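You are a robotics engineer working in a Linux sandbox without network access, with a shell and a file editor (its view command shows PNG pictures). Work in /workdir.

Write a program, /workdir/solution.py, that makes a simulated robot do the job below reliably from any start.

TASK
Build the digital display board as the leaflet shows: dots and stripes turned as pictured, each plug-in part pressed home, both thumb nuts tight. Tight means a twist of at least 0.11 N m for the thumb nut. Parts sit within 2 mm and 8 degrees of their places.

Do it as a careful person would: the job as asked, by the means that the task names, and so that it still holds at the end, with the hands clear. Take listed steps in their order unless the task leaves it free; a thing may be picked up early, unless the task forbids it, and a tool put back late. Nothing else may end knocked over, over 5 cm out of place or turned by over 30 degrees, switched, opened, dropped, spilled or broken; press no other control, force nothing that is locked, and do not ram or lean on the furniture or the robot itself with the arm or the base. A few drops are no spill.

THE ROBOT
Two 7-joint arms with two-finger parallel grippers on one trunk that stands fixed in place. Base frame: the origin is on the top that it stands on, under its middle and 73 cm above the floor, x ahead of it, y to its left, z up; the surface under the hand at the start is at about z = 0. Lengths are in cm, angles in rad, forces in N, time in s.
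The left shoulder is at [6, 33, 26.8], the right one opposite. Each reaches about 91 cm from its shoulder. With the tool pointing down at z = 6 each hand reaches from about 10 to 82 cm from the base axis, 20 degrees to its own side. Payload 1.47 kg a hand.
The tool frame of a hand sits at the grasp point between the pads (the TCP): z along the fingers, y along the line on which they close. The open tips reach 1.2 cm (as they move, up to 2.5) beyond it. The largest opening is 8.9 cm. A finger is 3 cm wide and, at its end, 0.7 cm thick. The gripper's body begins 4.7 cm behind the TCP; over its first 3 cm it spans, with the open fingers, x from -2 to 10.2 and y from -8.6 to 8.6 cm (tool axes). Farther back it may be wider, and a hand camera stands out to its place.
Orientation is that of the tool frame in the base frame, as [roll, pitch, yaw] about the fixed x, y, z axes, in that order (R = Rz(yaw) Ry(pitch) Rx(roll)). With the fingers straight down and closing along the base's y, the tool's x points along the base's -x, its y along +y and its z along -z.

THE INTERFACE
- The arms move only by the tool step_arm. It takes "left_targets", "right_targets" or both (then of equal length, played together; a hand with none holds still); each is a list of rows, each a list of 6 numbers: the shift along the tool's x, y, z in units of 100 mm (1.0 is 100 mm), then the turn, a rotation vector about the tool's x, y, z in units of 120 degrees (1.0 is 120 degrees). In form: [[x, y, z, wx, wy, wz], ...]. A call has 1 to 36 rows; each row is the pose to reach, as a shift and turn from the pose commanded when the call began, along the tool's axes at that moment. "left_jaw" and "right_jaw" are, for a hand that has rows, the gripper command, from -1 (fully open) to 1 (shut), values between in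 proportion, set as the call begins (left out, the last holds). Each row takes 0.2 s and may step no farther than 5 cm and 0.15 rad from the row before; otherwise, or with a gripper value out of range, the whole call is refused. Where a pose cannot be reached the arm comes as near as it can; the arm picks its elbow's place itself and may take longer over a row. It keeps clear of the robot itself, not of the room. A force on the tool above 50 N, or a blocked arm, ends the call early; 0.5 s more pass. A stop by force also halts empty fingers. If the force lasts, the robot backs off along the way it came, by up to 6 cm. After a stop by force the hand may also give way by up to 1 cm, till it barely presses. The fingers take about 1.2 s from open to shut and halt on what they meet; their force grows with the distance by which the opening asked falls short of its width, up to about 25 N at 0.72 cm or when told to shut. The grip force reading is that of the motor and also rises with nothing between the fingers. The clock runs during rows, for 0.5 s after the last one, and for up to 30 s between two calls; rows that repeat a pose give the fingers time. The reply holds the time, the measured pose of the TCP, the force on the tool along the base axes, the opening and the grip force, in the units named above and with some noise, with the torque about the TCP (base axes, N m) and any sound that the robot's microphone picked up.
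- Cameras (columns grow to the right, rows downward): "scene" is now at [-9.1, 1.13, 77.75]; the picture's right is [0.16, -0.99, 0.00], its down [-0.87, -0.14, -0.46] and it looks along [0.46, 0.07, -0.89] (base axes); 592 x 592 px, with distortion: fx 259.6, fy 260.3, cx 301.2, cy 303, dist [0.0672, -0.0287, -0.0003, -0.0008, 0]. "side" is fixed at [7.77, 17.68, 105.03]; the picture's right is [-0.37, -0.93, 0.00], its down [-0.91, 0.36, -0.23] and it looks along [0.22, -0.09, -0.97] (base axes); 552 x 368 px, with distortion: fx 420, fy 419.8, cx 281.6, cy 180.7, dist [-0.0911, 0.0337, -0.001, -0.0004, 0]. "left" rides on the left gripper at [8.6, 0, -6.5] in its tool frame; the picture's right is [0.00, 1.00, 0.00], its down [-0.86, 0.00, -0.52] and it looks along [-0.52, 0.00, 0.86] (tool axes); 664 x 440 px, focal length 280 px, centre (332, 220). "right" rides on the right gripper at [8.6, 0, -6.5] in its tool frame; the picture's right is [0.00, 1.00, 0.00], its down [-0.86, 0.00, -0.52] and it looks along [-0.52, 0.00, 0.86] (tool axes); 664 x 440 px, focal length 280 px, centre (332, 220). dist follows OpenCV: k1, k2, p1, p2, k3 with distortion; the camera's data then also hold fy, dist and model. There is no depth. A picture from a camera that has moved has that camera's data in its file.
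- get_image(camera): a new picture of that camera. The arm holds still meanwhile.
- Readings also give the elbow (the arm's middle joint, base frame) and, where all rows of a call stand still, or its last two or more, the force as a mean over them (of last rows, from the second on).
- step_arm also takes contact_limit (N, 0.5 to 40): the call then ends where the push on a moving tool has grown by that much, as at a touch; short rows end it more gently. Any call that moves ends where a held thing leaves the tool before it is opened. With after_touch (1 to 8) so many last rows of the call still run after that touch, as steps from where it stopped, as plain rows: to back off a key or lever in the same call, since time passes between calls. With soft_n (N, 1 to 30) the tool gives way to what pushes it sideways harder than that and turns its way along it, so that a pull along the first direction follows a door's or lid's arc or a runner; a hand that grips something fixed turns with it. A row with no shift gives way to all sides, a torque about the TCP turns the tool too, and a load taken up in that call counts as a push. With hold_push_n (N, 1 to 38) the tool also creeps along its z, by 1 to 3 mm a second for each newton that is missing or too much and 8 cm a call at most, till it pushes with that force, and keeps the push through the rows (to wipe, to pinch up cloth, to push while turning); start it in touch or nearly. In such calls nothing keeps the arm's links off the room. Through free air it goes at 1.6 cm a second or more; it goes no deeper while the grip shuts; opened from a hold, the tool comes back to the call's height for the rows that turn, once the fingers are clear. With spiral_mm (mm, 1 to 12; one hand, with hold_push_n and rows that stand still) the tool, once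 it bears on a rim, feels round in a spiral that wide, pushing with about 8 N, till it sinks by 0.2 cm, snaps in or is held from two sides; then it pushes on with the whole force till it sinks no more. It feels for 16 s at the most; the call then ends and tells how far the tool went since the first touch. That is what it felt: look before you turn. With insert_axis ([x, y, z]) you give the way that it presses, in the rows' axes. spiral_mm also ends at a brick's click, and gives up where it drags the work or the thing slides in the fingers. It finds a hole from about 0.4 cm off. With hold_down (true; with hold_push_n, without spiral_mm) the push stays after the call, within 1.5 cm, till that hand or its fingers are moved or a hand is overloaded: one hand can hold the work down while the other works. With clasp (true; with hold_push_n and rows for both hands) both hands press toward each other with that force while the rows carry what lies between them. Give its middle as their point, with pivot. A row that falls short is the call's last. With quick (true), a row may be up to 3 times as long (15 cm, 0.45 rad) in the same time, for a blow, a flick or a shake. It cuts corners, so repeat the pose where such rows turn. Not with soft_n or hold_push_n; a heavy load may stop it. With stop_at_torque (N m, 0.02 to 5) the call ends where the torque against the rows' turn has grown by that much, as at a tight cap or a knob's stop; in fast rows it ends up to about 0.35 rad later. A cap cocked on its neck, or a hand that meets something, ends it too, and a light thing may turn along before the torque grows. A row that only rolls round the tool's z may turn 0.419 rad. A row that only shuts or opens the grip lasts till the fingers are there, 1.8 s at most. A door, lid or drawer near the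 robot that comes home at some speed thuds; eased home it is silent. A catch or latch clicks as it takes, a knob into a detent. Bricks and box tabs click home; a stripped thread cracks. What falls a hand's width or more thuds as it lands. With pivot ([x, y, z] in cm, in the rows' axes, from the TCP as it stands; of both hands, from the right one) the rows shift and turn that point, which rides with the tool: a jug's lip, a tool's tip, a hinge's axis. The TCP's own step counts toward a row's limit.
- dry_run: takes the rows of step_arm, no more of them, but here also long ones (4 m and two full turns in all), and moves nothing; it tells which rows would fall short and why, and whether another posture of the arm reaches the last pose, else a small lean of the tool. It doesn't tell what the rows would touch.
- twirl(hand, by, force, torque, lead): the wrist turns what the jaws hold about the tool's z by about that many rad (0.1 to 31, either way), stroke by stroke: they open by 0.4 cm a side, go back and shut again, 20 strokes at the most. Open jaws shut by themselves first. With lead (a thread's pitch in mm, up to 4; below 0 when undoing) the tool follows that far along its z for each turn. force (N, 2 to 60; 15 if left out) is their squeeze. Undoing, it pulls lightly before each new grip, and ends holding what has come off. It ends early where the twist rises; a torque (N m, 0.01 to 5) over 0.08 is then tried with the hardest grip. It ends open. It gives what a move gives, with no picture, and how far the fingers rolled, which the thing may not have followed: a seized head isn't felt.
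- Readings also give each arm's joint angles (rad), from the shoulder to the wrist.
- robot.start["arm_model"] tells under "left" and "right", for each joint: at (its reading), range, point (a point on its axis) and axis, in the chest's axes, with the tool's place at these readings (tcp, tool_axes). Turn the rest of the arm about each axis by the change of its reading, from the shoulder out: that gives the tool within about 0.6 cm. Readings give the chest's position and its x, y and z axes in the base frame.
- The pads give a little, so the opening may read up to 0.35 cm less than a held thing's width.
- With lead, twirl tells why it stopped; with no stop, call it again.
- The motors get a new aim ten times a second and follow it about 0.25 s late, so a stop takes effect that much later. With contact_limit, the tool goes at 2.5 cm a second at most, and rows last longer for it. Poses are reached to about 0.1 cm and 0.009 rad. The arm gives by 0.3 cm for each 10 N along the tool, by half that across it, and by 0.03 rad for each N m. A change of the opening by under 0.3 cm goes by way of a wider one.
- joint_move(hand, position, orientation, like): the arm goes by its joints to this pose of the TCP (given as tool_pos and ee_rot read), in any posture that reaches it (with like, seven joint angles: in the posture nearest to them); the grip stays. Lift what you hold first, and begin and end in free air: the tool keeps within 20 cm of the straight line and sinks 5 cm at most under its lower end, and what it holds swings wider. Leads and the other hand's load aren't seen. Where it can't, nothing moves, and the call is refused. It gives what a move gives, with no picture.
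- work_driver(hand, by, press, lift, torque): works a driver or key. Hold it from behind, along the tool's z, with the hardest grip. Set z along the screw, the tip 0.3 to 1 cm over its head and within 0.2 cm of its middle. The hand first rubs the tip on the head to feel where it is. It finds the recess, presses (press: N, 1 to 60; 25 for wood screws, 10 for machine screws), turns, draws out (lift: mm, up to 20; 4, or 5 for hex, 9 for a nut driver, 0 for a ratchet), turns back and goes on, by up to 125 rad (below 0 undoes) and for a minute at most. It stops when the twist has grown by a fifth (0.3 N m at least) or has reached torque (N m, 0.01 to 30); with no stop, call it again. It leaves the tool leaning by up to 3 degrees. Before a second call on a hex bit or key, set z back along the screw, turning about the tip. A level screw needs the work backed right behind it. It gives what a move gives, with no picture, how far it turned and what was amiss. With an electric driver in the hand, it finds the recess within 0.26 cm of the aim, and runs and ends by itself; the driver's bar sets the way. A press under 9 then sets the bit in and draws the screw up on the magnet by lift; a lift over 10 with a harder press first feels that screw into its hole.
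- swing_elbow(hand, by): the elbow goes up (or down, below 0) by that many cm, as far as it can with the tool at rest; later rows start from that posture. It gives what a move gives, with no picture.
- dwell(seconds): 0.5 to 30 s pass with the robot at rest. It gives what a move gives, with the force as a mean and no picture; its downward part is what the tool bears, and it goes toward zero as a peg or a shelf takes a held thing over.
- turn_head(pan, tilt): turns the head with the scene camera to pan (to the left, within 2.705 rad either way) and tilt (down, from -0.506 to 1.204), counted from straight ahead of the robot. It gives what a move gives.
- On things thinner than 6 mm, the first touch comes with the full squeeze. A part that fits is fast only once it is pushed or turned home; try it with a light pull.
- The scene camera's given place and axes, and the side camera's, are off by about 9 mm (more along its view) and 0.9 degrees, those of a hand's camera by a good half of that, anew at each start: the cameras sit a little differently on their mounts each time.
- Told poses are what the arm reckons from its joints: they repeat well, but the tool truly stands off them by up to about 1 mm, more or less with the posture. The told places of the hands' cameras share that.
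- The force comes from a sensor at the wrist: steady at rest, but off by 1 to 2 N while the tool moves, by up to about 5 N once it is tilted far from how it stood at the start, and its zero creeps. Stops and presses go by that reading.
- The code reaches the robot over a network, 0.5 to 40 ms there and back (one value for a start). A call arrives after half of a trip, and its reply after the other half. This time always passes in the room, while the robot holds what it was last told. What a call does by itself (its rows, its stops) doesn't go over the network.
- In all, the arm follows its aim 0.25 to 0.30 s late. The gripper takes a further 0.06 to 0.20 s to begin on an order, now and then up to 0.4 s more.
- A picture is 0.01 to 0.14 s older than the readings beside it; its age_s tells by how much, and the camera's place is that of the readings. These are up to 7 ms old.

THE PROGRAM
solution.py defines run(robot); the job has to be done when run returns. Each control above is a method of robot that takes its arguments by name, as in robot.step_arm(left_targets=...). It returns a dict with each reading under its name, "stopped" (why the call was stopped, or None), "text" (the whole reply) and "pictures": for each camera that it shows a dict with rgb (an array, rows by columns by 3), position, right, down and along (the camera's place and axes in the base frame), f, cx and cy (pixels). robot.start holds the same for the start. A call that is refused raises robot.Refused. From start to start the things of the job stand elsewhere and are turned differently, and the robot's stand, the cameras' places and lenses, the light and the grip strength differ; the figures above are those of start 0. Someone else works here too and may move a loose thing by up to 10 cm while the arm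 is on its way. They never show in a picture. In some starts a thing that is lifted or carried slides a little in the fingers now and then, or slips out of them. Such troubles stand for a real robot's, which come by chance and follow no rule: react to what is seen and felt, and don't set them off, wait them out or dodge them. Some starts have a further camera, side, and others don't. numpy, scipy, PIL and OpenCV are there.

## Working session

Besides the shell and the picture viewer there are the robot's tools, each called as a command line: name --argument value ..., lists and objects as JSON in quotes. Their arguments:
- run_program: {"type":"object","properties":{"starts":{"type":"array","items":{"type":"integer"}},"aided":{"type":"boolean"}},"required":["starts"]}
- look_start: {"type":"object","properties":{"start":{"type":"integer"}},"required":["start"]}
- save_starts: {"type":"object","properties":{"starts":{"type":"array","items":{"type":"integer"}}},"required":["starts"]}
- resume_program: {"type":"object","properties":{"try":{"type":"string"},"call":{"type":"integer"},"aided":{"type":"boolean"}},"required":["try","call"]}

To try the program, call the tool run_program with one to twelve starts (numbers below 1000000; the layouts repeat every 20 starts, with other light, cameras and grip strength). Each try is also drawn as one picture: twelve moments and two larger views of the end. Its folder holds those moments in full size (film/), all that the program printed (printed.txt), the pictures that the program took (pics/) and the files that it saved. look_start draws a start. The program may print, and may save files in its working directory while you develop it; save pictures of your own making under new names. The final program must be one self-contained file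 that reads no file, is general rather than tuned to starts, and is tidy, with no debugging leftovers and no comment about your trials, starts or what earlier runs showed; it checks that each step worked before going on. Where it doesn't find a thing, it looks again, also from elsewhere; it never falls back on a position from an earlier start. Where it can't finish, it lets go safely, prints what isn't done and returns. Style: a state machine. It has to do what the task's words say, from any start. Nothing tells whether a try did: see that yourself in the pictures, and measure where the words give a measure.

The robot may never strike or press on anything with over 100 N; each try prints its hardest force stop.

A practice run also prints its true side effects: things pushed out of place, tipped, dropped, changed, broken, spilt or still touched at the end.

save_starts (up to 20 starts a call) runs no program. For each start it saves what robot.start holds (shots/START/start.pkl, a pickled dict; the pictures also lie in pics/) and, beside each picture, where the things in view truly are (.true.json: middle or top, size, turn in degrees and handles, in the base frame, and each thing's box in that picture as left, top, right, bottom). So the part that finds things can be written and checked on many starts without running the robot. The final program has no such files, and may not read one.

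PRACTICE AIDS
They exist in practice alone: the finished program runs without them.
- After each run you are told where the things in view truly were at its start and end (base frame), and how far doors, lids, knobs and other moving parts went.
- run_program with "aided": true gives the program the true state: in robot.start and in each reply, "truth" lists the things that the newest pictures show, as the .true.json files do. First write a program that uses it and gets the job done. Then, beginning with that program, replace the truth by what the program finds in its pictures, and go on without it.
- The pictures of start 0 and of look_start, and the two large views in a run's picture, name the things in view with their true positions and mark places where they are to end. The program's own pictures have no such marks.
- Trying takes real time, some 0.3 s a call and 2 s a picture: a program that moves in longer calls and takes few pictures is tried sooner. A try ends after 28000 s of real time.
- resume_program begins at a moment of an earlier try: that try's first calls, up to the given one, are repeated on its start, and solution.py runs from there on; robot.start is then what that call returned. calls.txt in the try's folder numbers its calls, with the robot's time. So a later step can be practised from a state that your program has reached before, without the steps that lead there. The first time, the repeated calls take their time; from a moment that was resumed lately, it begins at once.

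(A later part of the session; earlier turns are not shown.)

```bash
cd /workdir && cat src/g_arm.py src/h_scene.py
```

```text
# ----------------------------------------------------------------------------
# Moving the arms
# ----------------------------------------------------------------------------

CRUISE_HEIGHT = 9.0
ROOM_MARGIN, HAND_MARGIN = 1.2, 0.5
CAMERA_PLACE, CAMERA_TILT = np.array([8.6, 0, -6.4]), 31.2


class Trouble(Exception):
    """A step did not work; the state machine decides how to go on."""


class NoWay(Trouble):
    """An arm can't get to where it should be."""


def between(a, b, shift_step, turn_step, long_way=False):
    """Poses from a (left out) to b, evenly spaced. The turn about the vertical may go the long way round."""
    turn = b[:3, :3] @ a[:3, :3].T
    spin = np.arctan2(turn[1, 0] - turn[0, 1], turn[0, 0] + turn[1, 1])
    tip = rotvec(rot(Z, -np.degrees(spin)) @ turn)
    if long_way:
        spin -= np.copysign(2 * np.pi, spin)
    shift = b[:3, 3] - a[:3, 3]
    n = int(max(np.linalg.norm(shift) / shift_step, np.hypot(spin, np.linalg.norm(tip)) / turn_step)) + 1
    return [pose(a[:3, 3] + t * shift, rot(Z, np.degrees(t * spin)) @ twist(np.r_[0, 0, 0, t * tip])[:3, :3] @ a[:3, :3])
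            for t in np.arange(1, n + 1) / n]


def through(poses, shift_step=3.5, turn_step=0.135):
    return [T for a, b in zip(poses, poses[1:]) for T in between(a, b, shift_step, turn_step)]


def hand_gap(room, poses):
    """The least gap between the room and the hand at any of the poses."""
    poses = np.reshape(poses, (-1, 4, 4))
    return (room.distance(HAND_BALLS[:, :3] @ poses[:, :3, :3].transpose(0, 2, 1) + poses[:, None, :3, 3]) - HAND_BALLS[:, 3]).min()


def way_up(room, T):
    """Poses from T to one where the whole hand is above the things on the table; near the mast they also lead away from it."""
    rise = max(0.0, CRUISE_HEIGHT - (apply(T, HAND_BALLS[:, :3])[:, 2] - HAND_BALLS[:, 3]).min())
    for away in (0, 3, 6, 9):
        way = [T, shifted(T, min(rise, 2.5) * Z), shifted(T, rise * Z + away * unit(T[:3, 3] * [1, 1, 0]))]
        if T[0, 3] > 22 or hand_gap(room, through(way, 1.0)) > min(2 * HAND_MARGIN, hand_gap(room, way[:2]) - 0.1):
            return way if away else way[::2]
    return way


def looking(point, distance, side, lean, off=0.0):
    """The tool pose whose camera sees the point from that distance, `off` degrees from its axis away from the fingers."""
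    R = downward(side, lean)
    ray = R @ rot(Y, off - CAMERA_TILT) @ Z
    return pose(np.asarray(point) - distance * ray - R @ CAMERA_PLACE, R)


class Arm:
    def __init__(self, rig, name):
        self.rig, self.name = rig, name
        self.chain = Chain(rig.reading["arm_model"][name], np.array(rig.reading["chest position"]))
        self.camera = Camera(rig.reading["pictures"][name], self.pose)
        self.aim = self.pose
        self.held = None

    def _read(self, key):
        return np.array(self.rig.reading[f"{self.name}_{key}"], float)

    pose = property(lambda self: pose(self._read("tool_pos"), Rotation.from_euler("xyz", self._read("ee_rot")).as_matrix()))
    joints = property(lambda self: self._read("joint angles"))
    opening = property(lambda self: float(self._read("opening")))
    force = property(lambda self: self._read("ft_force"))
    torque = property(lambda self: self._read("ft_torque"))
    other = property(lambda self: self.rig.arms["right" if self.name == "left" else "left"])

    def look(self):
        picture = self.rig.robot.get_image(camera=self.name)["pictures"][self.name]
        return View(picture, self.camera, self.pose, self.opening, self.balls_in_sight(), self.held)

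    def balls_in_sight(self):
        """Spheres (x, y, z, radius) round what the camera may see of the arms."""
        centres, radii = self.spheres(self.joints)
        others, _ = self.other.spheres(self.other.joints)
        return np.vstack([np.c_[centres[0], radii][:-len(HAND_BALLS) - 4], np.c_[others[0], radii + 1.5]])

    # -- plain moves

    def follow(self, poses, width=None, rest=0, **options):
        """Go through the poses, one to a row. Tells why the robot stopped, if it did."""
        poses = list(poses) + [poses[-1]] * rest
        if width is not None:
            options[f"{self.name}_jaw"] = float(np.clip(1 - 2 * width / FULL_OPENING, -1, 1))
        while poses:
            rows = []
            for T in poses[:36]:
                step = inv(self.aim) @ T
                turn = rotvec(step[:3, :3])
                if rows and np.linalg.norm(turn) > 2.9:
                    break
                rows.append([float(v) for v in np.r_[step[:3, 3] / 10, turn / np.radians(120)]])
            stopped = self.rig.call("step_arm", **{f"{self.name}_targets": rows}, **options)["stopped"]
            if stopped:
                self.aim = self.pose
                return stopped
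            self.aim, poses = poses[len(rows) - 1], poses[len(rows):]
        return None

    def glide(self, *poses, step=3.5, **options):
        return self.follow(through([self.aim, *poses], step), **options)

    def stay(self, rows=1, **options):
        return self.follow([self.aim] * rows, **options)

    # -- moves that keep clear of the room

    def spheres(self, q):
        centres, radii = self.chain.spheres(q)
        tools = self.chain.tool_at(q)
        hand = np.einsum("nab,kb->nka", tools[:, :3, :3], HAND_BALLS[:, :3]) + tools[:, None, :3, 3]
        return np.concatenate([centres, hand], 1), np.r_[radii, HAND_BALLS[:, 3]]

    def clearance(self, q, alone=False):
        """The least gap, at each posture, to the room, the arm's own upper part and the other arm."""
        centres, radii = self.spheres(q)
        gaps = self.rig.room.distance(centres) - radii
        links = slice(2, -len(HAND_BALLS))
        gap = np.minimum(gaps[:, links].min(1), gaps[:, links.stop:].min(1) + ROOM_MARGIN - HAND_MARGIN)
        gap = np.minimum(gap, self.rig.relief.under_balls(centres[:, links], radii[links]).min(1) + 0.5)
        hand = len(radii) - len(HAND_BALLS) - 4
        own = np.linalg.norm(centres[:, hand:, None] - centres[:, None, :5], axis=-1) - radii[hand:, None] - radii[:5]
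        gap = np.minimum(gap, own.min((1, 2)) + 1.5)
        if not alone:
            others, other_radii = self.other.spheres(self.other.joints)
            apart = np.linalg.norm(centres[:, :, None] - others[0], axis=-1) - radii[:, None] - other_radii
            gap = np.minimum(gap, apart.min((1, 2)))
        return gap

    def headroom(self, T):
        """How far the open hand at T is above the things on the table, known or not."""
        balls = np.vstack([HAND_BALLS, OPEN_TIPS])
        centres = apply(T, balls[:, :3])
        return min(self.rig.relief.under_balls(centres, balls[:, 3]).min(), (centres[:, 2] - balls[:, 3]).min() - 2.2)

    def track(self, q, poses):
        """The postures (n x rows x 7) that the arm takes along the poses from the postures q, and which get through."""
        q = np.atleast_2d(q)
        path, good = [], np.ones(len(q), bool)
        for T in poses:
            after, reached = self.chain.solve(np.tile(T, (len(q), 1, 1)), q, rounds=8)
            good &= reached & (self.chain.slack(after) > 0.02) & (np.abs(after - q).max(1) < 0.8)
            path.append(after)
            q = after
            if not good.any():
                break
        return np.stack(path, 1), good

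    def strain(self, q, poses, alone=False):
        """How awkward it is to go through the poses from each of the postures q; infinite where it can't be done."""
        path, good = self.track(q, poses)
        if not good.any():
            return np.full(len(good), np.inf)
        gap = self.clearance(path.reshape(-1, 7), alone).reshape(len(path), -1).min(1)
        slack = self.chain.slack(path).min(1)
        cost = (np.abs(path[:, -1, 2]) + 0.5 * np.abs(path[:, -1, 4]) + np.maximum(0, 5 - gap)
                + 8 * np.maximum(0, 0.2 - slack))
        return np.where(good & (gap > ROOM_MARGIN), cost, np.inf)

    def best_postures(self, poses, alone=False):
        """Postures above the first pose from which all the poses are reached, the easiest first, and their strain."""
        way = way_up(self.rig.room, poses[0])
        q = self.chain.postures(poses[0]) if hand_gap(self.rig.room, poses) > HAND_MARGIN else np.zeros((0, 7))
        if len(q):
            path, good = self.track(q, through(way))
            q = path[good, -1]
        if not len(q):
            return q, np.zeros(0)
        cost = self.strain(q, way[-1:] + through([*way[::-1], *poses[1:]]), alone)
        order = [i for i in np.argsort(cost) if np.isfinite(cost[i])]
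        return q[order], cost[order]

    def reach_cost(self, *poses):
        cost = self.best_postures(poses, alone=True)[1]
        return cost[0] if len(cost) else np.inf

    def _safe(self, path):
        """Whether a path of postures keeps its distance, or at least comes no closer than it starts."""
        gap = self.clearance(np.vstack([self.joints, path]))
        return gap.min() > min(ROOM_MARGIN, gap[0] - 0.15)

    def _go(self, poses, **options):
        stopped = self.follow(poses, **options)
        if stopped or np.linalg.norm(self.pose[:3, 3] - poses[-1][:3, 3]) > 0.6:
            raise Trouble(f"the {self.name} arm did not get through: {stopped or 'it fell short'}")

    def rise(self):
        way = way_up(self.rig.room, self.pose)
        if way[-1][2, 3] > self.pose[2, 3] + 0.3:
            self._go(through(way))

    def travel(self, target, then=(), width=None):
        """Go to the target, in a posture from which the poses `then` can be reached; over the top unless the straight way is free."""
        postures, costs = self.best_postures([target, *then])
        up, down = way_up(self.rig.room, self.pose), way_up(self.rig.room, target)[::-1]
        routes = [through(up) + between(up[-1], down[0], 3.5, 0.135, way) + through(down) for way in (False, True)]
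        if not self.held and min(self.headroom(T) for T in through([self.pose, target], 1.5, 0.1)) > 0.8:
            routes.insert(0, through([self.pose, target]))
        for route in routes:
            path, good = self.track(self.joints, route)
            if good[0] and self._safe(path[0]):
                cost = self.strain(path[:, -1], [target] + through([target, *then]))[0]
                if cost < (costs[0] + 1.2 if len(costs) else np.inf):
                    return self._go(route, width=width, rest=1)
        if not len(postures):
            raise NoWay(f"the {self.name} arm can't reach {target[:3, 3].round(1)}")
        self.rise()
        if not any(self._swing(q) for q in postures[:4]):
            raise NoWay(f"the {self.name} arm finds no free way to {target[:3, 3].round(1)}")
        return self._go(through([self.pose, *down]), width=width, rest=1)

    def travel_to_any(self, ways, width=None):
        """Go to the first pose of the handiest of the ways, each a list of poses, and give that way."""
        turns = [np.linalg.norm(rotvec((inv(self.aim) @ way[0])[:3, :3])) for way in ways]
        costs = np.array([self.reach_cost(*way) for way in ways]) + turns
        for i in np.argsort(costs)[:min(4, np.isfinite(costs).sum())]:
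            try:
                self.travel(ways[i][0], ways[i][1:], width)
                return ways[i]
            except NoWay:
                pass
        raise NoWay(f"the {self.name} arm reaches none of the places that it should go to")

    def _swing(self, goal):
        """Change to a posture by the joints, straight or by way of a raised one."""
        start = self.joints
        middle = (start + goal) / 2
        raised = middle - [0, 0.3, 0, 0.1, 0, 0, 0]
        ahead = np.r_[self.chain.postures(pose(self.chain.shoulder + [30, -0.15 * self.chain.shoulder[1], -3], downward(0)))[0, :6], middle[6]]
        for stops in ([goal], [raised, goal], [ahead, goal]):
            path = np.vstack([np.linspace(a, b, 30) for a, b in zip([start] + stops, stops)])
            centres, radii = self.spheres(path)
            if self._safe(path) and (centres[:, :, 2] - radii).min() > CRUISE_HEIGHT - 2.5:
                try:
                    for q in stops:
                        self._joint_move(q)
                    return True
                except self.rig.robot.Refused:
                    start = self.joints
        return False

    def _joint_move(self, q):
        T = self.chain.tool_at(q)[0]
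        reply = self.rig.call("joint_move", hand=self.name, position=T[:3, 3].tolist(), like=q.tolist(),
                              orientation=Rotation.from_matrix(T[:3, :3]).as_euler("xyz").tolist())
        self.aim = self.pose if reply["stopped"] else T
        if reply["stopped"]:
            raise Trouble(f"the {self.name} arm was stopped: {reply['stopped']}")


class Rig:
    """The robot with its latest readings, and the room as far as it is known."""

    def __init__(self, robot):
        self.robot, self.reading = robot, robot.start
        self.room = self.relief = self.busy = None
        self.arms = {name: Arm(self, name) for name in ("left", "right")}

    def call(self, control, **arguments):
        self.reading = getattr(self.robot, control)(**arguments)
        return self.reading

# ----------------------------------------------------------------------------
# Finding the fixtures
# ----------------------------------------------------------------------------

FACING_ROBOT = rot(Z, -90)
PLAN_STEP = 0.5
PLAN = np.stack(np.meshgrid(np.arange(-5, 70, PLAN_STEP), np.arange(-65, 60, PLAN_STEP), [0.0], indexing="ij"), -1)[:, :, 0]


def rough_board(pictures):
    """Where pictures of any camera show a green board with a navy rim, or None."""
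    green, navy, bare = np.zeros((3, *PLAN.shape[:2]), np.float32)
    for picture in pictures:
        local = apply(inv(told_pose(picture)), PLAN + 1.3 * Z)
        flat = local[..., :2] / np.maximum(local[..., 2:], 1)
        square = np.sum(flat ** 2, -1, keepdims=True)
        k1, k2 = picture.get("dist", (0, 0))[:2]
        pixels = flat * (1 + k1 * square + k2 * square ** 2) * picture["f"] + [picture["cx"], picture["cy"]]
        pixels = np.where((square < 2.2) & (local[..., 2:] > 1), pixels, -9).astype(np.float32)
        a, b, _ = cv2.split(cv2.remap(log_colour(np.asarray(picture["rgb"])), pixels, None, cv2.INTER_LINEAR))
        green += (a < -0.15) & (b > 0.05)
        navy += (a < -0.08) & (b < -0.15)
        bare += (a > 0.13) & (b > 0.18)

    def within(layer, length, width):
        size = int(length / PLAN_STEP) | 1, int(width / PLAN_STEP) | 1
        return cv2.boxFilter(layer, -1, size, normalize=False, borderType=cv2.BORDER_CONSTANT) * PLAN_STEP ** 2

    score = (2 * within(green, 19, 12) - within(green, 29, 20) + 2 * (within(navy, 24, 14) - within(navy, 17, 10))
             - within(bare, 22, 12))
    return pose(PLAN.reshape(-1, 3)[score.argmax()], FACING_ROBOT) if score.max() > 25 else None


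def evidence(views, paint, z):
    """For each point of the plan at the height z, how much better the paint explains it than what is known so far."""
    total, count = np.zeros((2, *PLAN.shape[:2]), np.float32)
    for view in views:
        at = view.offsets(view.project(PLAN + z * Z))
        bins = view.bins.ravel()[at]
        weight = (bins != BLIND) * (20 / np.linalg.norm(PLAN - view.eye[:3, 3], axis=2)) ** 4
        total += weight * (view.ground.ravel()[at] - COSTS[look_of(paint, 1), bins])
        count += weight
    return total / (count + 0.05)


def seek(views, shape, headings=range(0, 360, 5)):
    """Where a large thing stands on the table, and the share of its edges that are found there."""
    points, areas, paints = shape.skin(0.5)
    low = (areas[:, 2] > 0) & (points[:, 2] < 4)
    layers = {layer: evidence(views, *layer) for layer in set(zip(paints[low], np.round(points[low, 2] + 0.01)))}
    half = int(np.linalg.norm(points[low], axis=1).max() / PLAN_STEP) + 6
    starts = []
    for degrees in headings:
        cells = np.round(points @ rot(Z, degrees)[:2].T / PLAN_STEP).astype(int) + half
        score = 0
        for (paint, z), layer in layers.items():
            stencil = np.zeros((2 * half + 1, 2 * half + 1), np.float32)
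            chosen = low & (paints == paint) & (np.round(points[:, 2] + 0.01) == z)
            np.add.at(stencil, tuple(cells[chosen].T), areas[chosen, 2])
            stencil -= 0.8 * cv2.GaussianBlur(stencil, (0, 0), 3)
            score = score + cv2.filter2D(layer, -1, stencil, borderType=cv2.BORDER_CONSTANT)
        starts.append((score.max(), pose(PLAN.reshape(-1, 3)[score.argmax()], rot(Z, degrees))))
    fits = []
    for _ in range(2):
        if starts:
            T = max(starts, key=lambda start: start[0])[1]
            starts = [start for start in starts if angle_between(start[1][:3, 0], T[:3, 0]) > 45]
            near = sorted(views, key=lambda view: -view.sees(apply(T, points[low][::7])).sum())[:5]
            T = climb(lambda poses: likeness(near, shape, poses, 0.6)[0], T, T[:3, 3], level(0.5, 0.04), 6, 60)
            fits.append(snug(near, shape, T, level(0.3, 0.02), (5, 3, 2, 1.5)))
    return max(fits, key=lambda fit: fit[1])
```

```bash
cd /workdir && cat src/i_parts.py
```

```text
# ----------------------------------------------------------------------------
# Finding the parts
# ----------------------------------------------------------------------------

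SMALL_KINDS = [kind for kind in KINDS.values() if kind.name != "pane"]
PART_PAINTS = {PAINTS.index(paint) for kind in SMALL_KINDS for solid in kind.body.solids for paint in solid.paints}
PART_COSTS = COSTS[[look_of(paint, upward) for paint in PART_PAINTS for upward in (0, 1)]].min(0)
BELIEVABLE, SURE = 0.7, 1.2


@dataclass(eq=False)
class Part:
    """A part as the pictures show it: `score` tells of its colours, `match` of those per pixel, `share` of its edges."""

    kind: Kind
    pose: np.ndarray
    leaning: bool = False
    score: float = 0.0
    match: float = 0.0
    share: float = 0.0

    middle = property(lambda self: apply(self.pose, self.kind.middle))
    thing = property(lambda self: (self.kind.shape, self.pose))
    belief = property(lambda self: self.match * self.share * (2 if self.kind.name == "cell" and self.share > 0.4 else 1))
    merit = property(lambda self: self.score * (0.5 + self.share) * (0.9 if self.leaning else 1.05 if self.pose[2, 2] > 0.99 else 1))

    def overlaps(self, other):
        points = apply(inv(other.pose) @ self.pose, self.kind.body.skin(0.3)[0])
        return np.mean(other.kind.body.distance(points) < -0.05) > 0.1 or np.linalg.norm(self.middle - other.middle) < 0.4


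class Relief:
    """The height of the things on the table, on a fine grid."""

    STEP, UNIT, CORNER, SIZE = 0.1, 0.025, np.array([-8.0, -68.0]), np.array([800, 1300])

    def __init__(self, things, under=None):
        self.heights = np.zeros(self.SIZE, np.uint8) if under is None else under.heights.copy()
        self.widened = {0: self.heights}
        for shape, T in things:
            for solid in shape.solids:
                if not solid.flat:
                    self._add(apply(T, solid.corners), solid.normals @ T[:3, :3].T, solid.offsets, T[:3, 3])

    def _add(self, corners, normals, offsets, origin):
        cells = (corners[:, :2] - self.CORNER) / self.STEP
        low, high = np.maximum(np.floor(cells.min(0)), 0).astype(int), np.minimum(np.ceil(cells.max(0)) + 1, self.SIZE).astype(int)
        if (high <= low).any():
            return
        mask = np.zeros(high - low, np.uint8)
        cv2.fillConvexPoly(mask, cv2.convexHull(np.round((cells - low)[:, ::-1] * 8).astype(np.int32)), 1, shift=3)
        places = (np.argwhere(mask) + low) * self.STEP + self.CORNER
        up = normals[:, 2] > 0.2
        tops = (((offsets + normals @ origin)[up] - places @ normals[up, :2].T) / normals[up, 2]).min(1)
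        window = self.heights[low[0]:high[0], low[1]:high[1]]
        window[mask > 0] = np.maximum(window[mask > 0], np.round(np.minimum(tops, corners[:, 2].max()) / self.UNIT).clip(0, 255))

    def cells(self, points):
        i, j = (np.clip((points[..., k] - self.CORNER[k]) / self.STEP + 0.5, 0, self.SIZE[k] - 1).astype(np.int32) for k in (0, 1))
        return i * np.int32(self.SIZE[1]) + j

    def over(self, cells, margin):
        """The greatest height within the margin round each cell; the least for a margin below 0."""
        n = round(margin / self.STEP)
        if n not in self.widened:
            brush = cv2.getStructuringElement(cv2.MORPH_ELLIPSE if abs(n) < 7 else cv2.MORPH_RECT, (2 * abs(n) + 1,) * 2)
            self.widened[n] = (cv2.dilate if n > 0 else cv2.erode)(self.heights, brush)
        return self.widened[n].ravel()[cells] * np.float32(self.UNIT)

    def at(self, points, margin=0.0):
        return self.over(self.cells(points), margin)

    def under_balls(self, centres, radii):
        """How far each of the spheres (... x k x 3) is above the things."""
        cells = self.cells(centres)
        return np.stack([centres[..., k, 2] - np.maximum(self.over(cells[..., k], np.ceil(1.2 * r) / 2) + r, self.over(cells[..., k], np.ceil(r)) + 0.7 * r)
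                         for k, r in enumerate(radii)], -1)


def best_views(views, point, radius, count):
    """The views that show the most of what lies round the point."""
    ring = point + np.c_[circle(0, 0, radius, 8), np.zeros(8)]
    worth = np.array([view.sees(ring).mean() ** 2 / np.sum((view.eye[:3, 3] - point) ** 2) for view in views])
    return [views[i] for i in np.argsort(-worth)[:count] if worth[i] >= 0.15 * worth.max()]


def around(things, point, radius):
    return [(shape, T) for shape, T in things if shape.distance(apply(inv(T), point)) < radius]


def lying_poses(kind, rest, point):
    """Poses of a part in one of its rests, round about a point of the surface that bears it."""
    upright = abs(rest[2, 2]) > 0.99
    turns = [0] if kind.round and upright else np.arange(0, 360 if not upright or kind.spins == 1 else 180, 20 if kind.body.radius < 1.6 else 15)
    steps = np.linspace(-0.5, 0.5, 3 if kind.body.radius < 1.3 else 5) * kind.body.radius
    poses = np.repeat([pose(point, rot(Z, turn)) @ rest for turn in turns], len(steps) ** 2, 0)
    poses[:, :2, 3] += np.tile([(x, y) for x in steps for y in steps], (len(turns), 1))
    return poses


def lookalikes(kind, T, leaning):
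    """The poses in which the part's body fills the same room as at T; unless it leans, only those that rest as T does."""
    turns = range(0, 360 // kind.spins, 15 if kind.round else 180)
    flips = [np.eye(3), rot(np.cross(T[2, :3], Z) + 1e-6 * X, 180) @ rot(Z, 180) if kind.round else rot(X, 180)][:2 - kind.flips]
    poses = np.array([T @ kind.turned(flip @ rot(Z, turn)) for turn in turns for flip in flips])
    return poses if leaning else poses[np.abs(poses[:, 2, 2] - T[2, 2]) < 0.2]


def play_of(kind, T, leaning, shift, turn):
    """How a part may move from T: a round one that lies on its side may also roll."""
    if leaning:
        return free(shift, turn)
    rolls = kind.round and kind.pins and abs(T[2, 2]) < 0.1
    return np.vstack([level(shift, turn), np.r_[0, 0, 0, turn * T[:3, 2]]])[:3 + bool(rolls)]


def weighed(views, kind, T, leaning, share):
    (score,), (area,) = likeness(views, kind.shape, T, min(0.07 * max(1, kind.body.radius / 3), 0.2), shaded=True)
    return Part(kind, T, leaning, score, score / (area + 1), share)


def fitted(views, kind, T, leaning, others):
    """The part that fits the pictures best near the pose T, either resting as in T or leaning on something."""
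    play = play_of(kind, T, leaning, 0.2, 0.25 / max(kind.body.radius, 2))
    step = 0.2 * max(1, kind.body.radius / 4)
    T = climb(lambda poses: likeness(views, kind.body, poses, step)[0], T, apply(T, kind.middle), play, 7 if leaning else 4, 64 if leaning else 40)
    T = snug(views, kind.body, T, play / 2, (3, 2.5), others)[0]
    poses = lookalikes(kind, T, leaning)
    parts = []
    for T in poses[np.argsort(-likeness(views, kind.shape, poses, step / 2.5, shaded=True)[0])[:1 if kind.round else 2]]:
        T, share = snug(views, kind.body, T, play_of(kind, T, leaning, 0.1, 0.1), (2, 1.5), others)
        parts.append(weighed(views, kind, T, leaning, share))
    return max(parts, key=lambda part: part.merit)


def recognise(views, kinds, point, relief, others):
    """The parts that may explain the pictures round a point, the best first."""
    floors = {round(float(relief.at(point, margin)), 1) for margin in (-0.8, 0, 0.8)}
    starts = []
    for kind in kinds:
        for rest in kind.rests:
            for floor in floors:
                poses = lying_poses(kind, rest, np.r_[point[:2], floor])
                scores = likeness(views[:3], kind.body, poses, 0.3 if kind.body.radius < 1.5 else 0.42)[0]
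                starts.append((scores.max(), kind, poses[scores.argmax()]))
    starts = sorted(starts, key=lambda start: -start[0])[:5]
    starts = [(kind, T) for score, kind, T in starts if score > 0.6 * starts[0][0]]
    parts = [fitted(views, kind, T, False, others) for kind, T in starts]
    if any(shape.distance(apply(inv(T), point)) < 2 for shape, T in others):
        parts += [fitted(views, kind, T, True, others) for kind, T in starts[:2]]
    return sorted(parts, key=lambda part: -part.merit)


def plan_round(centre, length, width):
    return centre * [1, 1, 0] + np.stack(np.meshgrid(np.arange(-length, length, 0.25), np.arange(-width, width, 0.25), [0.0], indexing="ij"), -1)[:, :, 0]


class Table:
    """What is known of the things on the table."""

    def __init__(self, board):
        self.fixtures = {BOARD: board}
        self.loose, self.seated = [], {}

    board = property(lambda self: self.fixtures[BOARD])
    parts = property(lambda self: self.loose + [Part(seat.kind, self.board @ place) for seat, place in self.seated.items()])

    def things(self, without=()):
        parts = sorted((part for part in self.parts if part not in without), key=lambda part: part.middle[2])
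        return list(self.fixtures.items()) + [part.thing for part in parts]

    def relief(self, without=()):
        return Relief([thing for thing in self.things(without) if thing[0] is not LEAFLET])

    def find_fixtures(self, views):
        for shape, model, headings in ((LEAFLET, LEAFLET, range(-40, 41, 4)), (FOAM, FOAM, range(0, 360, 5)), (RACK, FULL_RACK, range(0, 360, 5))):
            self.fixtures.pop(shape, None)
            for view in views:
                view.expect(self.things())
            T, share = seek(views, model, headings)
            if share > 0.25:
                self.fixtures[shape] = T
        self.fixtures = dict(sorted(self.fixtures.items(), key=lambda item: item[0] is not LEAFLET))

    def adjust_fixture(self, shape, views, shift=0.15):
        """Fit a fixture to new pictures, since each arm and posture has its own small error."""
        T = self.fixtures[shape]
        others = [part.thing for part in self.parts if shape.distance(apply(inv(T), part.middle)) < 2]
        T, share = snug(views, shape, T, level(shift, 0.005), (5, 3, 2, 1.5), others)
        if share > 0.3:
            self.fixtures[shape] = T
        return share

    def count(self, kind):
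        return sum(part.kind is kind and part.belief > SURE for part in self.loose) + sum(seat.kind is kind for seat in self.seated)

    def missing(self):
        return [kind for kind in SMALL_KINDS if self.count(kind) < sum(seat.kind is kind for seat in SEATS)]

    def _admit(self, part):
        if part.belief < BELIEVABLE or any(part.overlaps(other) for other in self.parts):
            return False
        self.loose.append(part)
        return True

    def _expect(self, views):
        for view in views:
            view.expect(list(self.fixtures.items()))
            for part in self.parts:
                view.overlook(part.kind.shape.solids, part.pose)

    def find_at_home(self, views):
        """Look for parts where the rack keeps them."""
        for name, home in HOMES.items():
            kind = KINDS[name]
            if RACK in self.fixtures and not any(part.kind is kind for part in self.parts):
                T = self.fixtures[RACK] @ home
                near = best_views(views, T[:3, 3], kind.body.radius / 2, 4)
                self._expect(near)
                self._admit(fitted(near, kind, T, name != "pane", [(RACK, self.fixtures[RACK])]))

    def find_parts(self, views, places, least=1.2):
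        """Add the parts that the views show at the places (n x m x 3), wherever the known things leave pixels unexplained."""
        self._expect(views)
        ground = Relief([thing for thing in self.fixtures.items() if thing[0] is not LEAFLET])
        points = places + (ground.at(places)[..., None] + 0.65) * Z
        lookups = []
        for view in views:
            at = view.offsets(view.project(points))
            weight = ~view.blocked.ravel()[at] * (20 / np.linalg.norm(points - view.eye[:3, 3], axis=2)) ** 4
            lookups.append((view, at, weight.astype(np.float32)))
        untried = (STAND.distance(points) > 0.6) & (points[..., 0] > 1)
        seen = sum(weight for *_, weight in lookups) + 0.1
        for _ in range(4 + places.size // 4000):
            odd = sum(weight * np.clip(view.ground.ravel()[at] - PART_COSTS[view.bins.ravel()[at]], -2, 4) for view, at, weight in lookups)
            odd = cv2.GaussianBlur(odd / seen, (0, 0), 1.3) * untried
            if odd.max() < least:
                break
            point = points.reshape(-1, 3)[odd.argmax()]
            untried &= np.linalg.norm(points - point, axis=2) > 0.8
            kinds = [kind for kind in SMALL_KINDS if kind.name != "cell" or kind in self.missing()]
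            found = recognise(best_views(views, point, 1.0, 4), kinds, point, ground, around(self.things(), point, 4))
            if found and self._admit(found[0]):
                for view in views:
                    view.overlook(found[0].kind.shape.solids, found[0].pose)

    def review(self, views, part, afresh=False):
        """Fit a known part to new pictures; `afresh` also weighs its other rests. Gives None and forgets it if it's gone."""
        self.loose.remove(part)
        self._expect(views)
        others = around(self.things(), part.middle, 2 + part.kind.body.radius)
        found = [fitted(views, part.kind, part.pose, part.leaning, others)]
        if part.kind in SMALL_KINDS and (afresh or found[0].belief < SURE):
            ground = Relief([thing for thing in self.fixtures.items() if thing[0] is not LEAFLET])
            found += recognise(views, [part.kind] if found[0].belief > 1.5 else SMALL_KINDS, part.middle, ground, others)
        best = max(found, key=lambda part: part.merit)
        return best if self._admit(best) else None
```

```bash
cd /workdir && cat src/j_grasp.py; cat exp/log.py exp/e7.py exp/data.py dev.py lib.py mk.sh py par.sh show.py
```

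```text
# ----------------------------------------------------------------------------
# Choosing how to hold a part
# ----------------------------------------------------------------------------

WIDE_GAP, TIGHT_GAP = 0.45, 0.22
REGRASP, FAIR_COST, MOST_COST = 3.0, 7.5, 12.0
BARE = Relief([])


def finger_points(width, gap):
    """Points over the room that the fingers take up while they shut on a width from a gap on each side."""
    back = np.array([0.2, 0.55, 0.9, 1.3, 1.8, 2.4, 3.0])
    plate = [(x, 0) for x in np.linspace(-1.4, 1.4, 11)] + [(x, z) for x in (-1.58, 1.58) for z in back]
    rib = [(x, z) for x in (-0.8, 0, 0.8) for z in (1.1, 1.9, 2.8)]
    link = [(x, z) for x in (-2, 0, 2) for z in (4.0, 5.2)]
    layers = [(plate, y) for y in np.linspace(0.04, gap + 0.62, 4)] + [(rib, gap + 1), (rib, gap + 1.32), (link, 0.3), (link, gap + 1.6)]
    return np.float32([(x, side * (width / 2 + y), fingertip(width) - z) for outline, y in layers for x, z in outline for side in (-1, 1)])


def way_out(T):
    """The direction nearest to straight up in which open fingers at T slide off what is between them."""
    return unit(Z - T[2, 1] * T[:3, 1])


def awkwardness(R):
    """What it costs to work with the tool's axes so (... x 3 x 3); infinite if the hand would lie on the table."""
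    lean, tilt = np.degrees(np.arctan2(R[..., 2, 0], -R[..., 2, 2])), np.degrees(np.arcsin(np.abs(R[..., 2, 1]).clip(0, 1)))
    cost = np.where(lean > 0, lean / 62, lean / 36) ** 2 + (tilt / 22) ** 2
    return np.where((lean > -39) & (lean < 72) & (tilt < 46), cost, np.inf)


def crowding(R, places, width, gap, relief, room=None):
    """What it costs that the hand comes near things, with the tool's axes R and the TCP at each of the places."""
    places = np.float32(places)
    cost = np.full(len(places), np.inf)
    balls = HAND_BALLS[:-HAND_TIPS]
    if room and hand_gap(room, pose(places.mean(0), R)) < 0:
        return cost
    fingers = finger_points(width, gap) @ np.float32(R.T)
    lowest = fingers[np.argsort(fingers[:, 2])[:100:6]]
    if abs(R[2, 1]) > 0.1:
        fingers = np.vstack([fingers] + [fingers[::3] + np.float32(lift * way_out(R)) for lift in (0.6, 1.5)])
    left = np.flatnonzero(places[:, 2] + lowest[0, 2] > 0)
    for points in (lowest, fingers):
        points = places[left, None] + points
        cells = relief.cells(points)
        tops = relief.over(cells, 0.1)
        clear = (points[..., 2] - tops).min(1)
        free_of = (points[..., 2] - tops - 0.07 * (tops > 0)).min(1) > 0
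        left, points, cells, clear = (values[free_of] for values in (left, points, cells, clear))
    near = sum(weight * ((points[..., 2] - relief.over(cells, margin)).min(1) < 0) for margin, weight in ((0.2, 1.0), (0.3, 0.6), (0.5, 0.3)))
    body = relief.under_balls(places[left, None] + balls[:, :3] @ R.T, balls[:, 3]).min(1)
    cost[left] = np.where(body > 0.25, near + 8 * np.maximum(0, 0.2 - clear) + 0.8 * np.maximum(0, 1.3 - body), np.inf)
    return cost


class Grip:
    """One way of turning the hand to a part, with all the places for the pads on it that hold it."""

    def __init__(self, kind, closing, approach, width, face, area):
        self.width = width
        self.axes = np.array([np.cross(closing, approach), closing, approach]).T
        aside, deep = np.stack(np.meshgrid(np.arange(-2.2, 2.21, 0.2), np.arange(-1.5, 2.3, 0.1))).reshape(2, -1, 1)
        inside, behind = 1.48 - np.abs(face @ self.axes[:, 0] - aside), deep - 0.07 - face @ approach
        covered = (inside > 0) & (behind > 0) & (inside + behind > 0.15)
        held = area * covered.mean(1)
        keep = (held > min(0.1, 0.4 * area)) & (behind.min(1) < 0.7)
        covered, aside, deep, held = covered[keep] / covered[keep].sum(1, keepdims=True), aside[keep], deep[keep], held[keep]
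        self.places = kind.middle + aside * self.axes[:, 0] + (deep - fingertip(width)) * approach
        self.patches = covered @ face
        self.spans = np.sqrt(np.maximum(covered @ np.sum(face ** 2, 1) - np.sum(self.patches ** 2, 1), 0)) + 0.12
        self.costs = 4 * np.exp(-held / min(0.45, 0.6 * area)) + 0.5 * np.exp(-held / 1.5) + 0.25 * np.abs(aside[:, 0])

    def tool(self, i):
        return pose(self.places[i], self.axes)

    def leverage(self, T):
        """What it costs that a push from above, with the part at T, turns it in the fingers."""
        return (np.linalg.norm(self.patches @ T[:2, :3].T, axis=1) / self.spans) ** 2


def grips_for(kind, roll):
    """All the ways to turn the hand to a part; those across a round one start from `roll` degrees."""
    def spots(half):
        n = max(3, min(round(half / 0.04), 24))
        return (np.arange(n) + 0.5) * 2 * half / n - half

    grips = []
    for turn in range(0, 360 // kind.spins, 15 if kind.round else 90):
        R = rot(Z, turn + roll)
        width, breadth = np.abs(R[:2, :2].T) @ kind.size[:2] if not kind.round else (kind.size[0], 0.35)
        face = np.array([a * R[:, 1] + z * Z for a in ([0] if kind.round else spots(breadth / 2)) for z in spots(kind.half[2])])
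        if width < FULL_OPENING - 2:
            grips += [(R[:, 0], rot(R[:, 0], lean) @ -Z, width, face, breadth * kind.size[2]) for lean in np.arange(0, 360, 7.5)]
    if kind.name == "cell":
        face = np.array([(x, y, 0) for x in spots(1) for y in spots(1) if x * x + y * y < 1])
        grips.append((Z, -Y, kind.size[2], face, np.pi))
    grips += [(-closing, *rest) for closing, *rest in grips if kind.spins == 2]
    if kind.name == "pane":
        return [grip for grip in grips if grip[1][2] < -0.999]
    if kind.name == "buzzer":  # only a camera that sits low sees its pins
        return [grip for grip in grips if np.cross(grip[0], grip[1])[2] < -0.35]
    return grips


def released(poses, cost=0.0):
    """Where a part may be let go so as to end at the poses, and what each of these costs."""
    drops = (0.03, 0.3, 0.6)
    return np.array([shifted(T, drop * Z) for drop in drops for T in poses]), cost + np.repeat([0, 0.9, 1.45], len(poses))


@dataclass
class Move:
    """An arm takes a part from one pose to another with the tool at `hold` in the part's frame."""

    cost: float
    arm: Arm
    hold: np.ndarray
    width: float
    gap: float
    start: np.ndarray
    goal: np.ndarray
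    seats: bool = False


class Planner:
    """Finds the next move for a loose part."""

    def __init__(self, rig, table, part, relief=None):
        self.rig, self.table, self.kind = rig, table, part.kind
        self.relief = relief or table.relief(without=[part])
        self.pose, self.roll = part.pose, 0.0
        if self.kind.round and abs(part.pose[2, 2]) < 0.97:
            self.roll = wrap(heading(part.pose[2, :2]) - 90, 15)
            if not self.kind.pins:
                self.pose, self.roll = part.pose @ self.kind.turned(rot(Z, self.roll)), 0.0
        self.starts = np.array([self.pose @ T for T in self.kind.same])
        self.ways = grips_for(self.kind, self.roll)
        self.axes = np.array([[np.cross(closing, approach), closing, approach] for closing, approach, *_ in self.ways]).transpose(0, 2, 1)
        self._grips = {}

    def grip(self, i):
        if i not in self._grips:
            self._grips[i] = Grip(self.kind, *self.ways[i])
        return self._grips[i]

    def _end(self, grip, poses, costs, relief, gaps, among):
        """For one end of a move: (pose, gap) of each way to stand there, and the costs of these for each place of the pads."""
        ends = [(k, gap) for k in np.flatnonzero(costs < costs.min() + 1.5) for gap in gaps]
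        rows = np.full((len(ends), len(among)), np.inf)
        for row, (k, gap) in zip(rows, ends):
            row[among] = costs[k] + (gap < gaps[0]) + crowding(poses[k][:3, :3] @ grip.axes, apply(poses[k], grip.places[among]), grip.width,
                                                               gap, relief, None if relief is BARE else self.rig.room)
        return [(poses[k], gap) for k, gap in ends], rows

    def best_move(self, starts, goals, extras=0.0, arms=(None,), limit=MOST_COST, reliefs=(None, None), pushed=False):
        """The cheapest move from one of the starts to one of the goals, or None. Without arms, reach is left out."""
        picks, puts = (awkwardness(np.array(poses)[None, :, :3, :3] @ self.axes[:, None]) for poses in (starts, goals))
        puts = puts + extras
        bounds = picks.min(1) + puts.min(1)
        best = None
        for i in np.argsort(bounds):
            if bounds[i] + 0.8 > limit:
                break
            grip = self.grip(i)
            among = grip.costs + bounds[i] < limit
            if not among.any():
                continue
            first, first_costs = self._end(grip, starts, picks[i], reliefs[0] or self.relief, (WIDE_GAP, TIGHT_GAP), among)
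            first_costs += grip.costs
            among = first_costs.min(0) + puts[i].min() < limit
            if not among.any():
                continue
            last, last_costs = self._end(grip, goals, puts[i], reliefs[1] or self.relief, (TIGHT_GAP,), among)
            last_costs += [grip.leverage(T) * (1 if pushed else 0.1) for T, _ in last]
            for arm in arms:
                move = self._reached(arm, grip, (first, last), (first_costs.copy(), last_costs.copy()), reliefs, limit)
                if move:
                    best, limit = move, move.cost - (0.5 if arm else 0.2)
        return best

    def _reached(self, arm, grip, ends, costs, reliefs, limit):
        """The cheapest move with this grip that the arm can make. Reach is worked out only where it may matter."""
        checked = set(), set()
        while True:
            total = costs[0].min(0) + costs[1].min(0) + (0.4 if arm and arm is not self.rig.busy else 0)
            j = total.argmin()
            if total[j] >= limit:
                return None
            rows = [cost[:, j].argmin() for cost in costs]
            pending = [side for side in (0, 1) if arm and reliefs[side] is not BARE and rows[side] not in checked[side]]
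            if not pending:
                (start, gap), (goal, _) = ends[0][rows[0]], ends[1][rows[1]]
                return Move(total[j], arm, grip.tool(j), grip.width, gap, start, goal)
            side = pending[0]
            T = ends[side][rows[side]][0]
            alike = [k for k, (other, _) in enumerate(ends[side]) if np.array_equal(other, T)]
            checked[side].update(alike)
            costs[side][alike] += 0.35 * max(0, arm.reach_cost(T @ grip.tool(j)) - 0.8)

    def seat_goals(self, seat):
        """The poses at which the part may be let go at its seat, and what each costs."""
        T = self.table.board @ seat.place
        lifts = [0] + [seat.drop] * bool(seat.drop)
        return [shifted(T, lift * Z) @ same for lift in lifts for same in self.kind.same], np.repeat(2.0 * (np.array(lifts) > 0), len(self.kind.same))

    def to_seat(self, seat, arms, limit=MOST_COST):
        move = self.best_move(self.starts, *self.seat_goals(seat), arms, limit, pushed=True)
        return move and replace(move, seats=True)

    def rests(self):
        """The firm ways to lie at the origin of a table: for each the poses that are alike, and what its wobble costs."""
        rolls = self.kind.round and self.kind.pins
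        for rest, firmness in zip(self.kind.rests, self.kind.firmness):
            if firmness > 0.2:
                turns = range(0, 360 // self.kind.spins, 15) if rolls and abs(rest[2, 2]) < 0.1 else [0]
                for turn in turns:
                    yield [rest @ self.kind.turned(rot(Z, turn - self.roll)) @ T for T in self.kind.same], 0.3 / firmness

    def prospects(self, seat):
        """For each firm rest on a bare table: the cost of all the moves from there to the seat, and the first of them."""
        rests = list(self.rests())
        moves = [self.best_move(poses, *self.seat_goals(seat), reliefs=(BARE, None), pushed=True) for poses, _ in rests]
        costs = [move.cost + wobble if move else np.inf for move, (_, wobble) in zip(moves, rests)]
        for _ in range(2 * (len(rests) < 20 and any(moves))):
            goals, extras = (np.concatenate(values) for values in zip(*[released(poses, cost) for (poses, _), cost in zip(rests, costs)]))
            for i, (poses, wobble) in enumerate(rests):
                move = self.best_move(poses, goals, extras, limit=min(costs[i] - REGRASP - wobble - 0.1, 3 * MOST_COST), reliefs=(BARE, BARE))
                if move:
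                    moves[i], costs[i] = move, move.cost + REGRASP + wobble
        return [(poses, cost, move) for (poses, _), cost, move in zip(rests, costs, moves) if move]

    def free_spots(self, count=4):
        """Bare places on the table with room for a hand, the roomiest and nearest first."""
        board = self.table.board[:3, 3]
        spots = PLAN[::3, ::3].reshape(-1, 3)
        spots = spots[(spots[:, 0] > 13) & (spots[:, 0] < board[0] + 12) & (np.abs(spots[:, 1] - board[1]) < 42)]
        room = sum(self.relief.at(spots, margin) == 0 for margin in (3, 4, 5, 7)) * (self.relief.at(spots, 3) == 0)
        worth = room + np.minimum(self.rig.room.distance(spots + 2 * Z), 16) / 3 - np.linalg.norm(spots - self.pose[:3, 3], axis=1) / 15
        worth[room == 0] = -np.inf
        chosen = []
        while len(chosen) < count and np.isfinite(worth.max()):
            chosen.append(spots[worth.argmax()])
            worth[np.linalg.norm(spots - chosen[-1], axis=1) < 9] = -np.inf
        return chosen

    def strain(self, T, width, arms, gap=WIDE_GAP):
        """What it costs the best of the arms to have its tool at T."""
        cost = awkwardness(T[:3, :3])
        cost += crowding(T[:3, :3], [T[:3, 3]], width, gap, self.relief, self.rig.room)[0] if np.isfinite(cost) else 0
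        return cost + 0.35 * min(arm.reach_cost(T) for arm in arms) if np.isfinite(cost) else np.inf

    def to_table(self, prospects, arms, limit=np.inf):
        """The best move to a bare spot, with the cost of the moves that follow it."""
        best = None
        for poses, later, following in sorted(prospects, key=lambda prospect: prospect[1]):
            first = self.best_move(self.starts, *released(poses), arms, min(MOST_COST, limit - REGRASP - later), (None, BARE))
            for spot in self.free_spots() if first else ():
                places = [pose(spot, rot(Z, turn)) for turn in range(0, 360, 30)]
                strains = [self.strain(T @ first.goal @ first.hold, first.width, [first.arm], TIGHT_GAP)
                           + (self.strain(T @ following.start @ following.hold, following.width, self.rig.arms.values()) if following else 0)
                           for T in places]
                if np.isfinite(min(strains)):
                    best = replace(first, cost=first.cost + REGRASP + later, goal=places[np.argmin(strains)] @ first.goal)
                    limit = best.cost - 0.5
                    break
        return best

    def next_move(self, seat, arms, fair=FAIR_COST):
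        """The move to the seat, or else one that turns or shifts the part first; None if there is neither."""
        direct = self.to_seat(seat, arms)
        if direct and direct.cost < fair:
            return direct
        return self.to_table(self.prospects(seat), arms, direct.cost + 2 if direct else np.inf) or direct

    def aside(self, arms):
        """A move that takes the part out of the way."""
        return self.to_table([(poses, wobble, None) for poses, wobble in self.rests()], arms)

    def carry_on(self, move, seat):
        """The move with a new goal that suits the way the part now sits in the hand: the seat, or with None a bare spot."""
        if seat:
            goals, extras = self.seat_goals(seat)
        else:
            rests = [(T, wobble) for poses, wobble in self.rests() for T in poses] + [(T @ self.kind.rests[0], 9) for T in [np.eye(4)]]
            rest = min(rests, key=lambda rest: rest[1] + awkwardness((rest[0] @ move.hold)[:3, :3]))[0]
            goals = [pose(spot, rot(Z, turn)) @ rest for spot in self.free_spots(2) for turn in range(0, 360, 45)]
            extras = np.zeros(len(goals))
        costs = [extra + self.strain(T @ move.hold, move.width, [move.arm], TIGHT_GAP) for T, extra in zip(goals, extras)]
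        return replace(move, goal=goals[np.argmin(costs)], seats=bool(seat)) if np.isfinite(min(costs, default=np.inf)) else None

import pickle as _pickle
class Logged:
    """dev only: prints every call, keeps the data of every picture"""
    def __init__(s,robot):
        s._r=robot; s.start=dict(robot.start)
        if 'arm_model' not in s.start:
            s.start['arm_model']=_pickle.load(open('/workdir/shots/0/start.pkl','rb'))['arm_model']
        s.start['pictures']=dict(s.start.get('pictures') or {})
        for k in ('left','right'):
            if k not in s.start['pictures']: s.start['pictures'][k]=robot.get_image(camera=k)['pictures'][k]
        _pickle.dump({k:v for k,v in s.start.items()},open('start.pkl','wb'))
        s.Refused=robot.Refused; s.meta=[]; s.last=robot.start; s.tag=''; s.n=0; s.t0=time.time()
    def say(s,*a):
        with open('log.txt','a') as f: print(*a,file=f)
    def __getattr__(s,name):
        def f(**kw):
            try: r=getattr(s._r,name)(**kw)
            except s.Refused as e:
                s.say('   REFUSED',name,e); raise
            s.n+=1
            if name=='get_image':
                c=kw['camera']; p=dict(r['pictures'][c]); p.pop('rgb'); L=s.last
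                s.meta.append(dict(p,cam=c,tag=s.tag,call=s.n,T={k:pose(L[k+'_tool_pos'],Rotation.from_euler('xyz',L[k+'_ee_rot']).as_matrix()) for k in ('left','right')},w={k:L[k+'_opening'] for k in ('left','right')},q={k:L[k+'_joint angles'] for k in ('left','right')},truth=r.get('truth')))
                _pickle.dump(s.meta,open('meta.pkl','wb')); s.say(f'   #{s.n} pic {len(s.meta)-1} {c} {s.tag}')
            elif 't' in r:
                s.last=r; h=kw.get('hand') or ('left' if 'left_targets' in kw else 'right' if 'right_targets' in kw else s.__dict__.get('h','right')); s.h=h
                extra=[l for l in r['text'].split('\n') if not l.startswith(('t:','left_','right_','chest','head','left joints','right joints','hardest'))]
                o={k:(round(v,2) if isinstance(v,float) else v) for k,v in kw.items() if not k.endswith('targets') and k not in ('hand','position','orientation','like')}
                s.say(f"   #{s.n} {r['t']:.1f} {name[:5]} {h[0]} {len(kw.get(h+'_targets',[]))} {o or ''} p={r[h+'_tool_pos']} F={r[h+'_ft_force']} w={r[h+'_opening']} g={r[h+'_gripper_force']}",r['stopped'] or '',' | '.join(x for x in extra if x!=r['stopped']))
            return r
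        return f
def run(robot):
    cv2.setNumThreads(1)
    rb=Logged(robot); rig=Rig(rb); L,R=rig.arms['left'],rig.arms['right']
    B=rough_board(list(rb.start['pictures'].values())); b=B[:3,3]
    rig.room=room_shape(b,[pose([b[0]+14,y,0]) for y in (-42,0,42)])
    def first(a,options,**o):
        options=sorted(((a.reach_cost(T)+np.linalg.norm(rotvec((inv(a.aim)@T)[:3,:3])),i,T) for i,T in enumerate(options)))
        for c,i,T in options[:4]:
            if not np.isfinite(c): break
            try: a.travel(T,**o); return True
            except Trouble as e: print('trouble',e)
        print('none'); return False
    def park(a):
        s=1 if a is L else -1
        first(a,[pose([x,y,26],downward(sd)) for x in (26,30) for y in ((min(39,b[1]+38),) if a is L else (-42,)) for sd in (-30,0,30)],width=0)
    park(R)
    for a,s in ((L,1),(R,-1)):
        T=pose([b[0],b[1],10.5],downward(0)); q=a.best_postures([T])[0][0]
        sides=sorted([0,90,180,270],key=lambda sd:wrap(q[6]+np.radians(sd)*np.sign(a.chain.frames(q[None])[0,6,:3,:3]@a.chain.axes[6])[2],2*np.pi))
        rb.tag='calib'
        for i,sd in enumerate(sides):
            try: a.travel(pose(T[:3,3],downward(sd)),width=8.89 if i<3 else 0); a.stay(3); a.look()
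            except Trouble as e: print('calib trouble',sd,e)
        rb.tag='survey'
        for u,v in ((7,11),(22,11),(37,11),(37,-11),(22,-11),(7,-11)):
            p=[max(17,b[0]+v),b[1]+s*u,0]
            if first(a,[looking(p,22,sd,ln,31-ln) for sd in (-120,-90,-60,60,90,120) for ln in (25,)],width=0): a.look()
        park(a)
    print('done',rig.reading['t'])
from lib import *
from dev import *
cv2.setNumThreads(1)
RUN={s:14 if s in (0,13) else 15 if s<10 else 16 for s in range(20)}
class FakeRig:
    def __init__(s,st):
        s.reading=dict(st); s.room=s.busy=s.relief=None; s.arms={n:Arm(s,n) for n in ('left','right')}
def views_of(run,start,tags=None,rig=None):
    st=pickle.load(open(rundir(run,start)+'/start.pkl','rb')); rig=rig or FakeRig(st); V=[]
    for m in load(run,start):
        if tags and not any(t in m['tag'] for t in tags): continue
        for k in ('left','right'): rig.reading[k+'_joint angles']=m['q'][k]
        a=rig.arms[m['cam']]; v=View(m,a.camera,m['T'][m['cam']],m['w'][m['cam']],a.balls_in_sight()); v.tag,v.cam,v.truth,v.T=m['tag'],m['cam'],m['truth'],m['T'][m['cam']]; V.append(v)
    return rig,st,V
def overlay(v,items,k=1,centre=None,half=None,gain=.8,mask=False):
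    im=cv2.resize(v.rgb[:,:,::-1],None,fx=k,fy=k,interpolation=cv2.INTER_CUBIC); im=(255*(im/255)**gain).astype('u1')
    if mask: im[cv2.resize(v.blocked.astype('u1'),None,fx=k,fy=k,interpolation=0)>0,0]=160
    for sh,T in items:
        o=Outline(v,sh,T,1.5)
        for u in v.project(apply(T,o.points)): cv2.circle(im,tuple(int(round(x)) for x in (u+0.5)*k-0.5),0,(255,255,0),-1)
    if half: im=cv2.getRectSubPix(im,(2*half*k,2*half*k),tuple(float(x) for x in (v.project(np.array(centre,float))+.5)*k))
    return im[::-1,::-1].copy()
def err6(E): return np.r_[E[:3,3],np.degrees(rotvec(E[:3,:3]))]
def calibrated(s,tags=None):
    cal=pickle.load(open('/workdir/exp/cal.pkl','rb'))[s]
    st=pickle.load(open(rundir(RUN[s],s)+'/start.pkl','rb')); rig=FakeRig(st)
    for n,a in rig.arms.items(): a.camera.error=cal[n][0]
    rig,st,V=views_of(RUN[s],s,tags,rig)
    B=pose((cal['left'][1][:3,3]+cal['right'][1][:3,3])/2,rot(Z,-90))
    return rig,st,V,B
def all_truth(V):
    out={}
    for v in V:
        for t in v.truth or []: out[(t['name'],tuple(np.round(t['centre'],0)))]=t
    return list(out.values())
import pickle,glob,cv2,numpy as np,os
def rundir(run,start=None):
    return glob.glob(f'/workdir/runs/{run:03d}_start'+('*' if start is None else str(start)))[0]
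def load(run,start=None):
    d=rundir(run,start)
    meta=pickle.load(open(d+'/meta.pkl','rb'))
    files=[f for f in sorted(glob.glob(d+'/pics/*.png'),key=lambda f:int(os.path.basename(f).split('_')[0])) if not os.path.basename(f).startswith('000')]
    files=files[len(files)-len(meta):]
    for m,f in zip(meta,files): m['file']=f; m['rgb']=cv2.imread(f)[:,:,::-1].copy()
    return meta
# dev: loads the sources into the caller's namespace
import glob as _g, os as _o
for _f in sorted(_g.glob('/workdir/src/[a-z]_*.py')):
    exec(compile(open(_f).read(),_f,'exec'))
np.set_printoptions(precision=3,suppress=True,linewidth=170)
from show import montage
#!/bin/bash
cat src/[a-z]_*.py exp/log.py "$@" > solution.py
#!/bin/bash
cd /workdir; PYTHONPATH=/workdir:/workdir/exp:$PYTHONPATH exec python3 "$@"
#!/bin/bash
# runs a per-layout script on all 20 layouts on two cores
./py $1 0 1 2 3 4 5 6 7 8 9 > /tmp/a.txt 2>&1 & ./py $1 10 11 12 13 14 15 16 17 18 19 > /tmp/b.txt 2>&1; wait; cat /tmp/a.txt /tmp/b.txt
import sys,cv2,numpy as np
def montage(files,out,cols=2,scale=1.0,flip=True,crop=None):
    ims=[]
    for f in files:
        im=cv2.imread(f) if isinstance(f,str) else f
        if flip: im=im[::-1,::-1].copy()
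        if crop: im=im[crop[1]:crop[3],crop[0]:crop[2]]
        im=cv2.resize(im,None,fx=scale,fy=scale,interpolation=cv2.INTER_CUBIC)
        if isinstance(f,str): cv2.putText(im,f.split('/')[-1][:-4],(4,16),0,0.5,(0,255,255),1)
        ims.append(im)
    h=max(i.shape[0] for i in ims); w=max(i.shape[1] for i in ims)
    ims=[cv2.copyMakeBorder(i,0,h-i.shape[0],0,w-i.shape[1],0) for i in ims]
    while len(ims)%cols: ims.append(np.zeros_like(ims[0]))
    cv2.imwrite(out,np.vstack([np.hstack(ims[i:i+cols]) for i in range(0,len(ims),cols)]))
if __name__=='__main__':
    import argparse
    a=argparse.ArgumentParser(); a.add_argument('f',nargs='+'); a.add_argument('-o',default='v/m.png'); a.add_argument('-c',type=int,default=2); a.add_argument('-s',type=float,default=1); a.add_argument('-n',action='store_true'); a.add_argument('-r')
    a=a.parse_args(); montage(a.f,a.o,a.c,a.s,not a.n,[int(x) for x in a.r.split(',')] if a.r else None)
```

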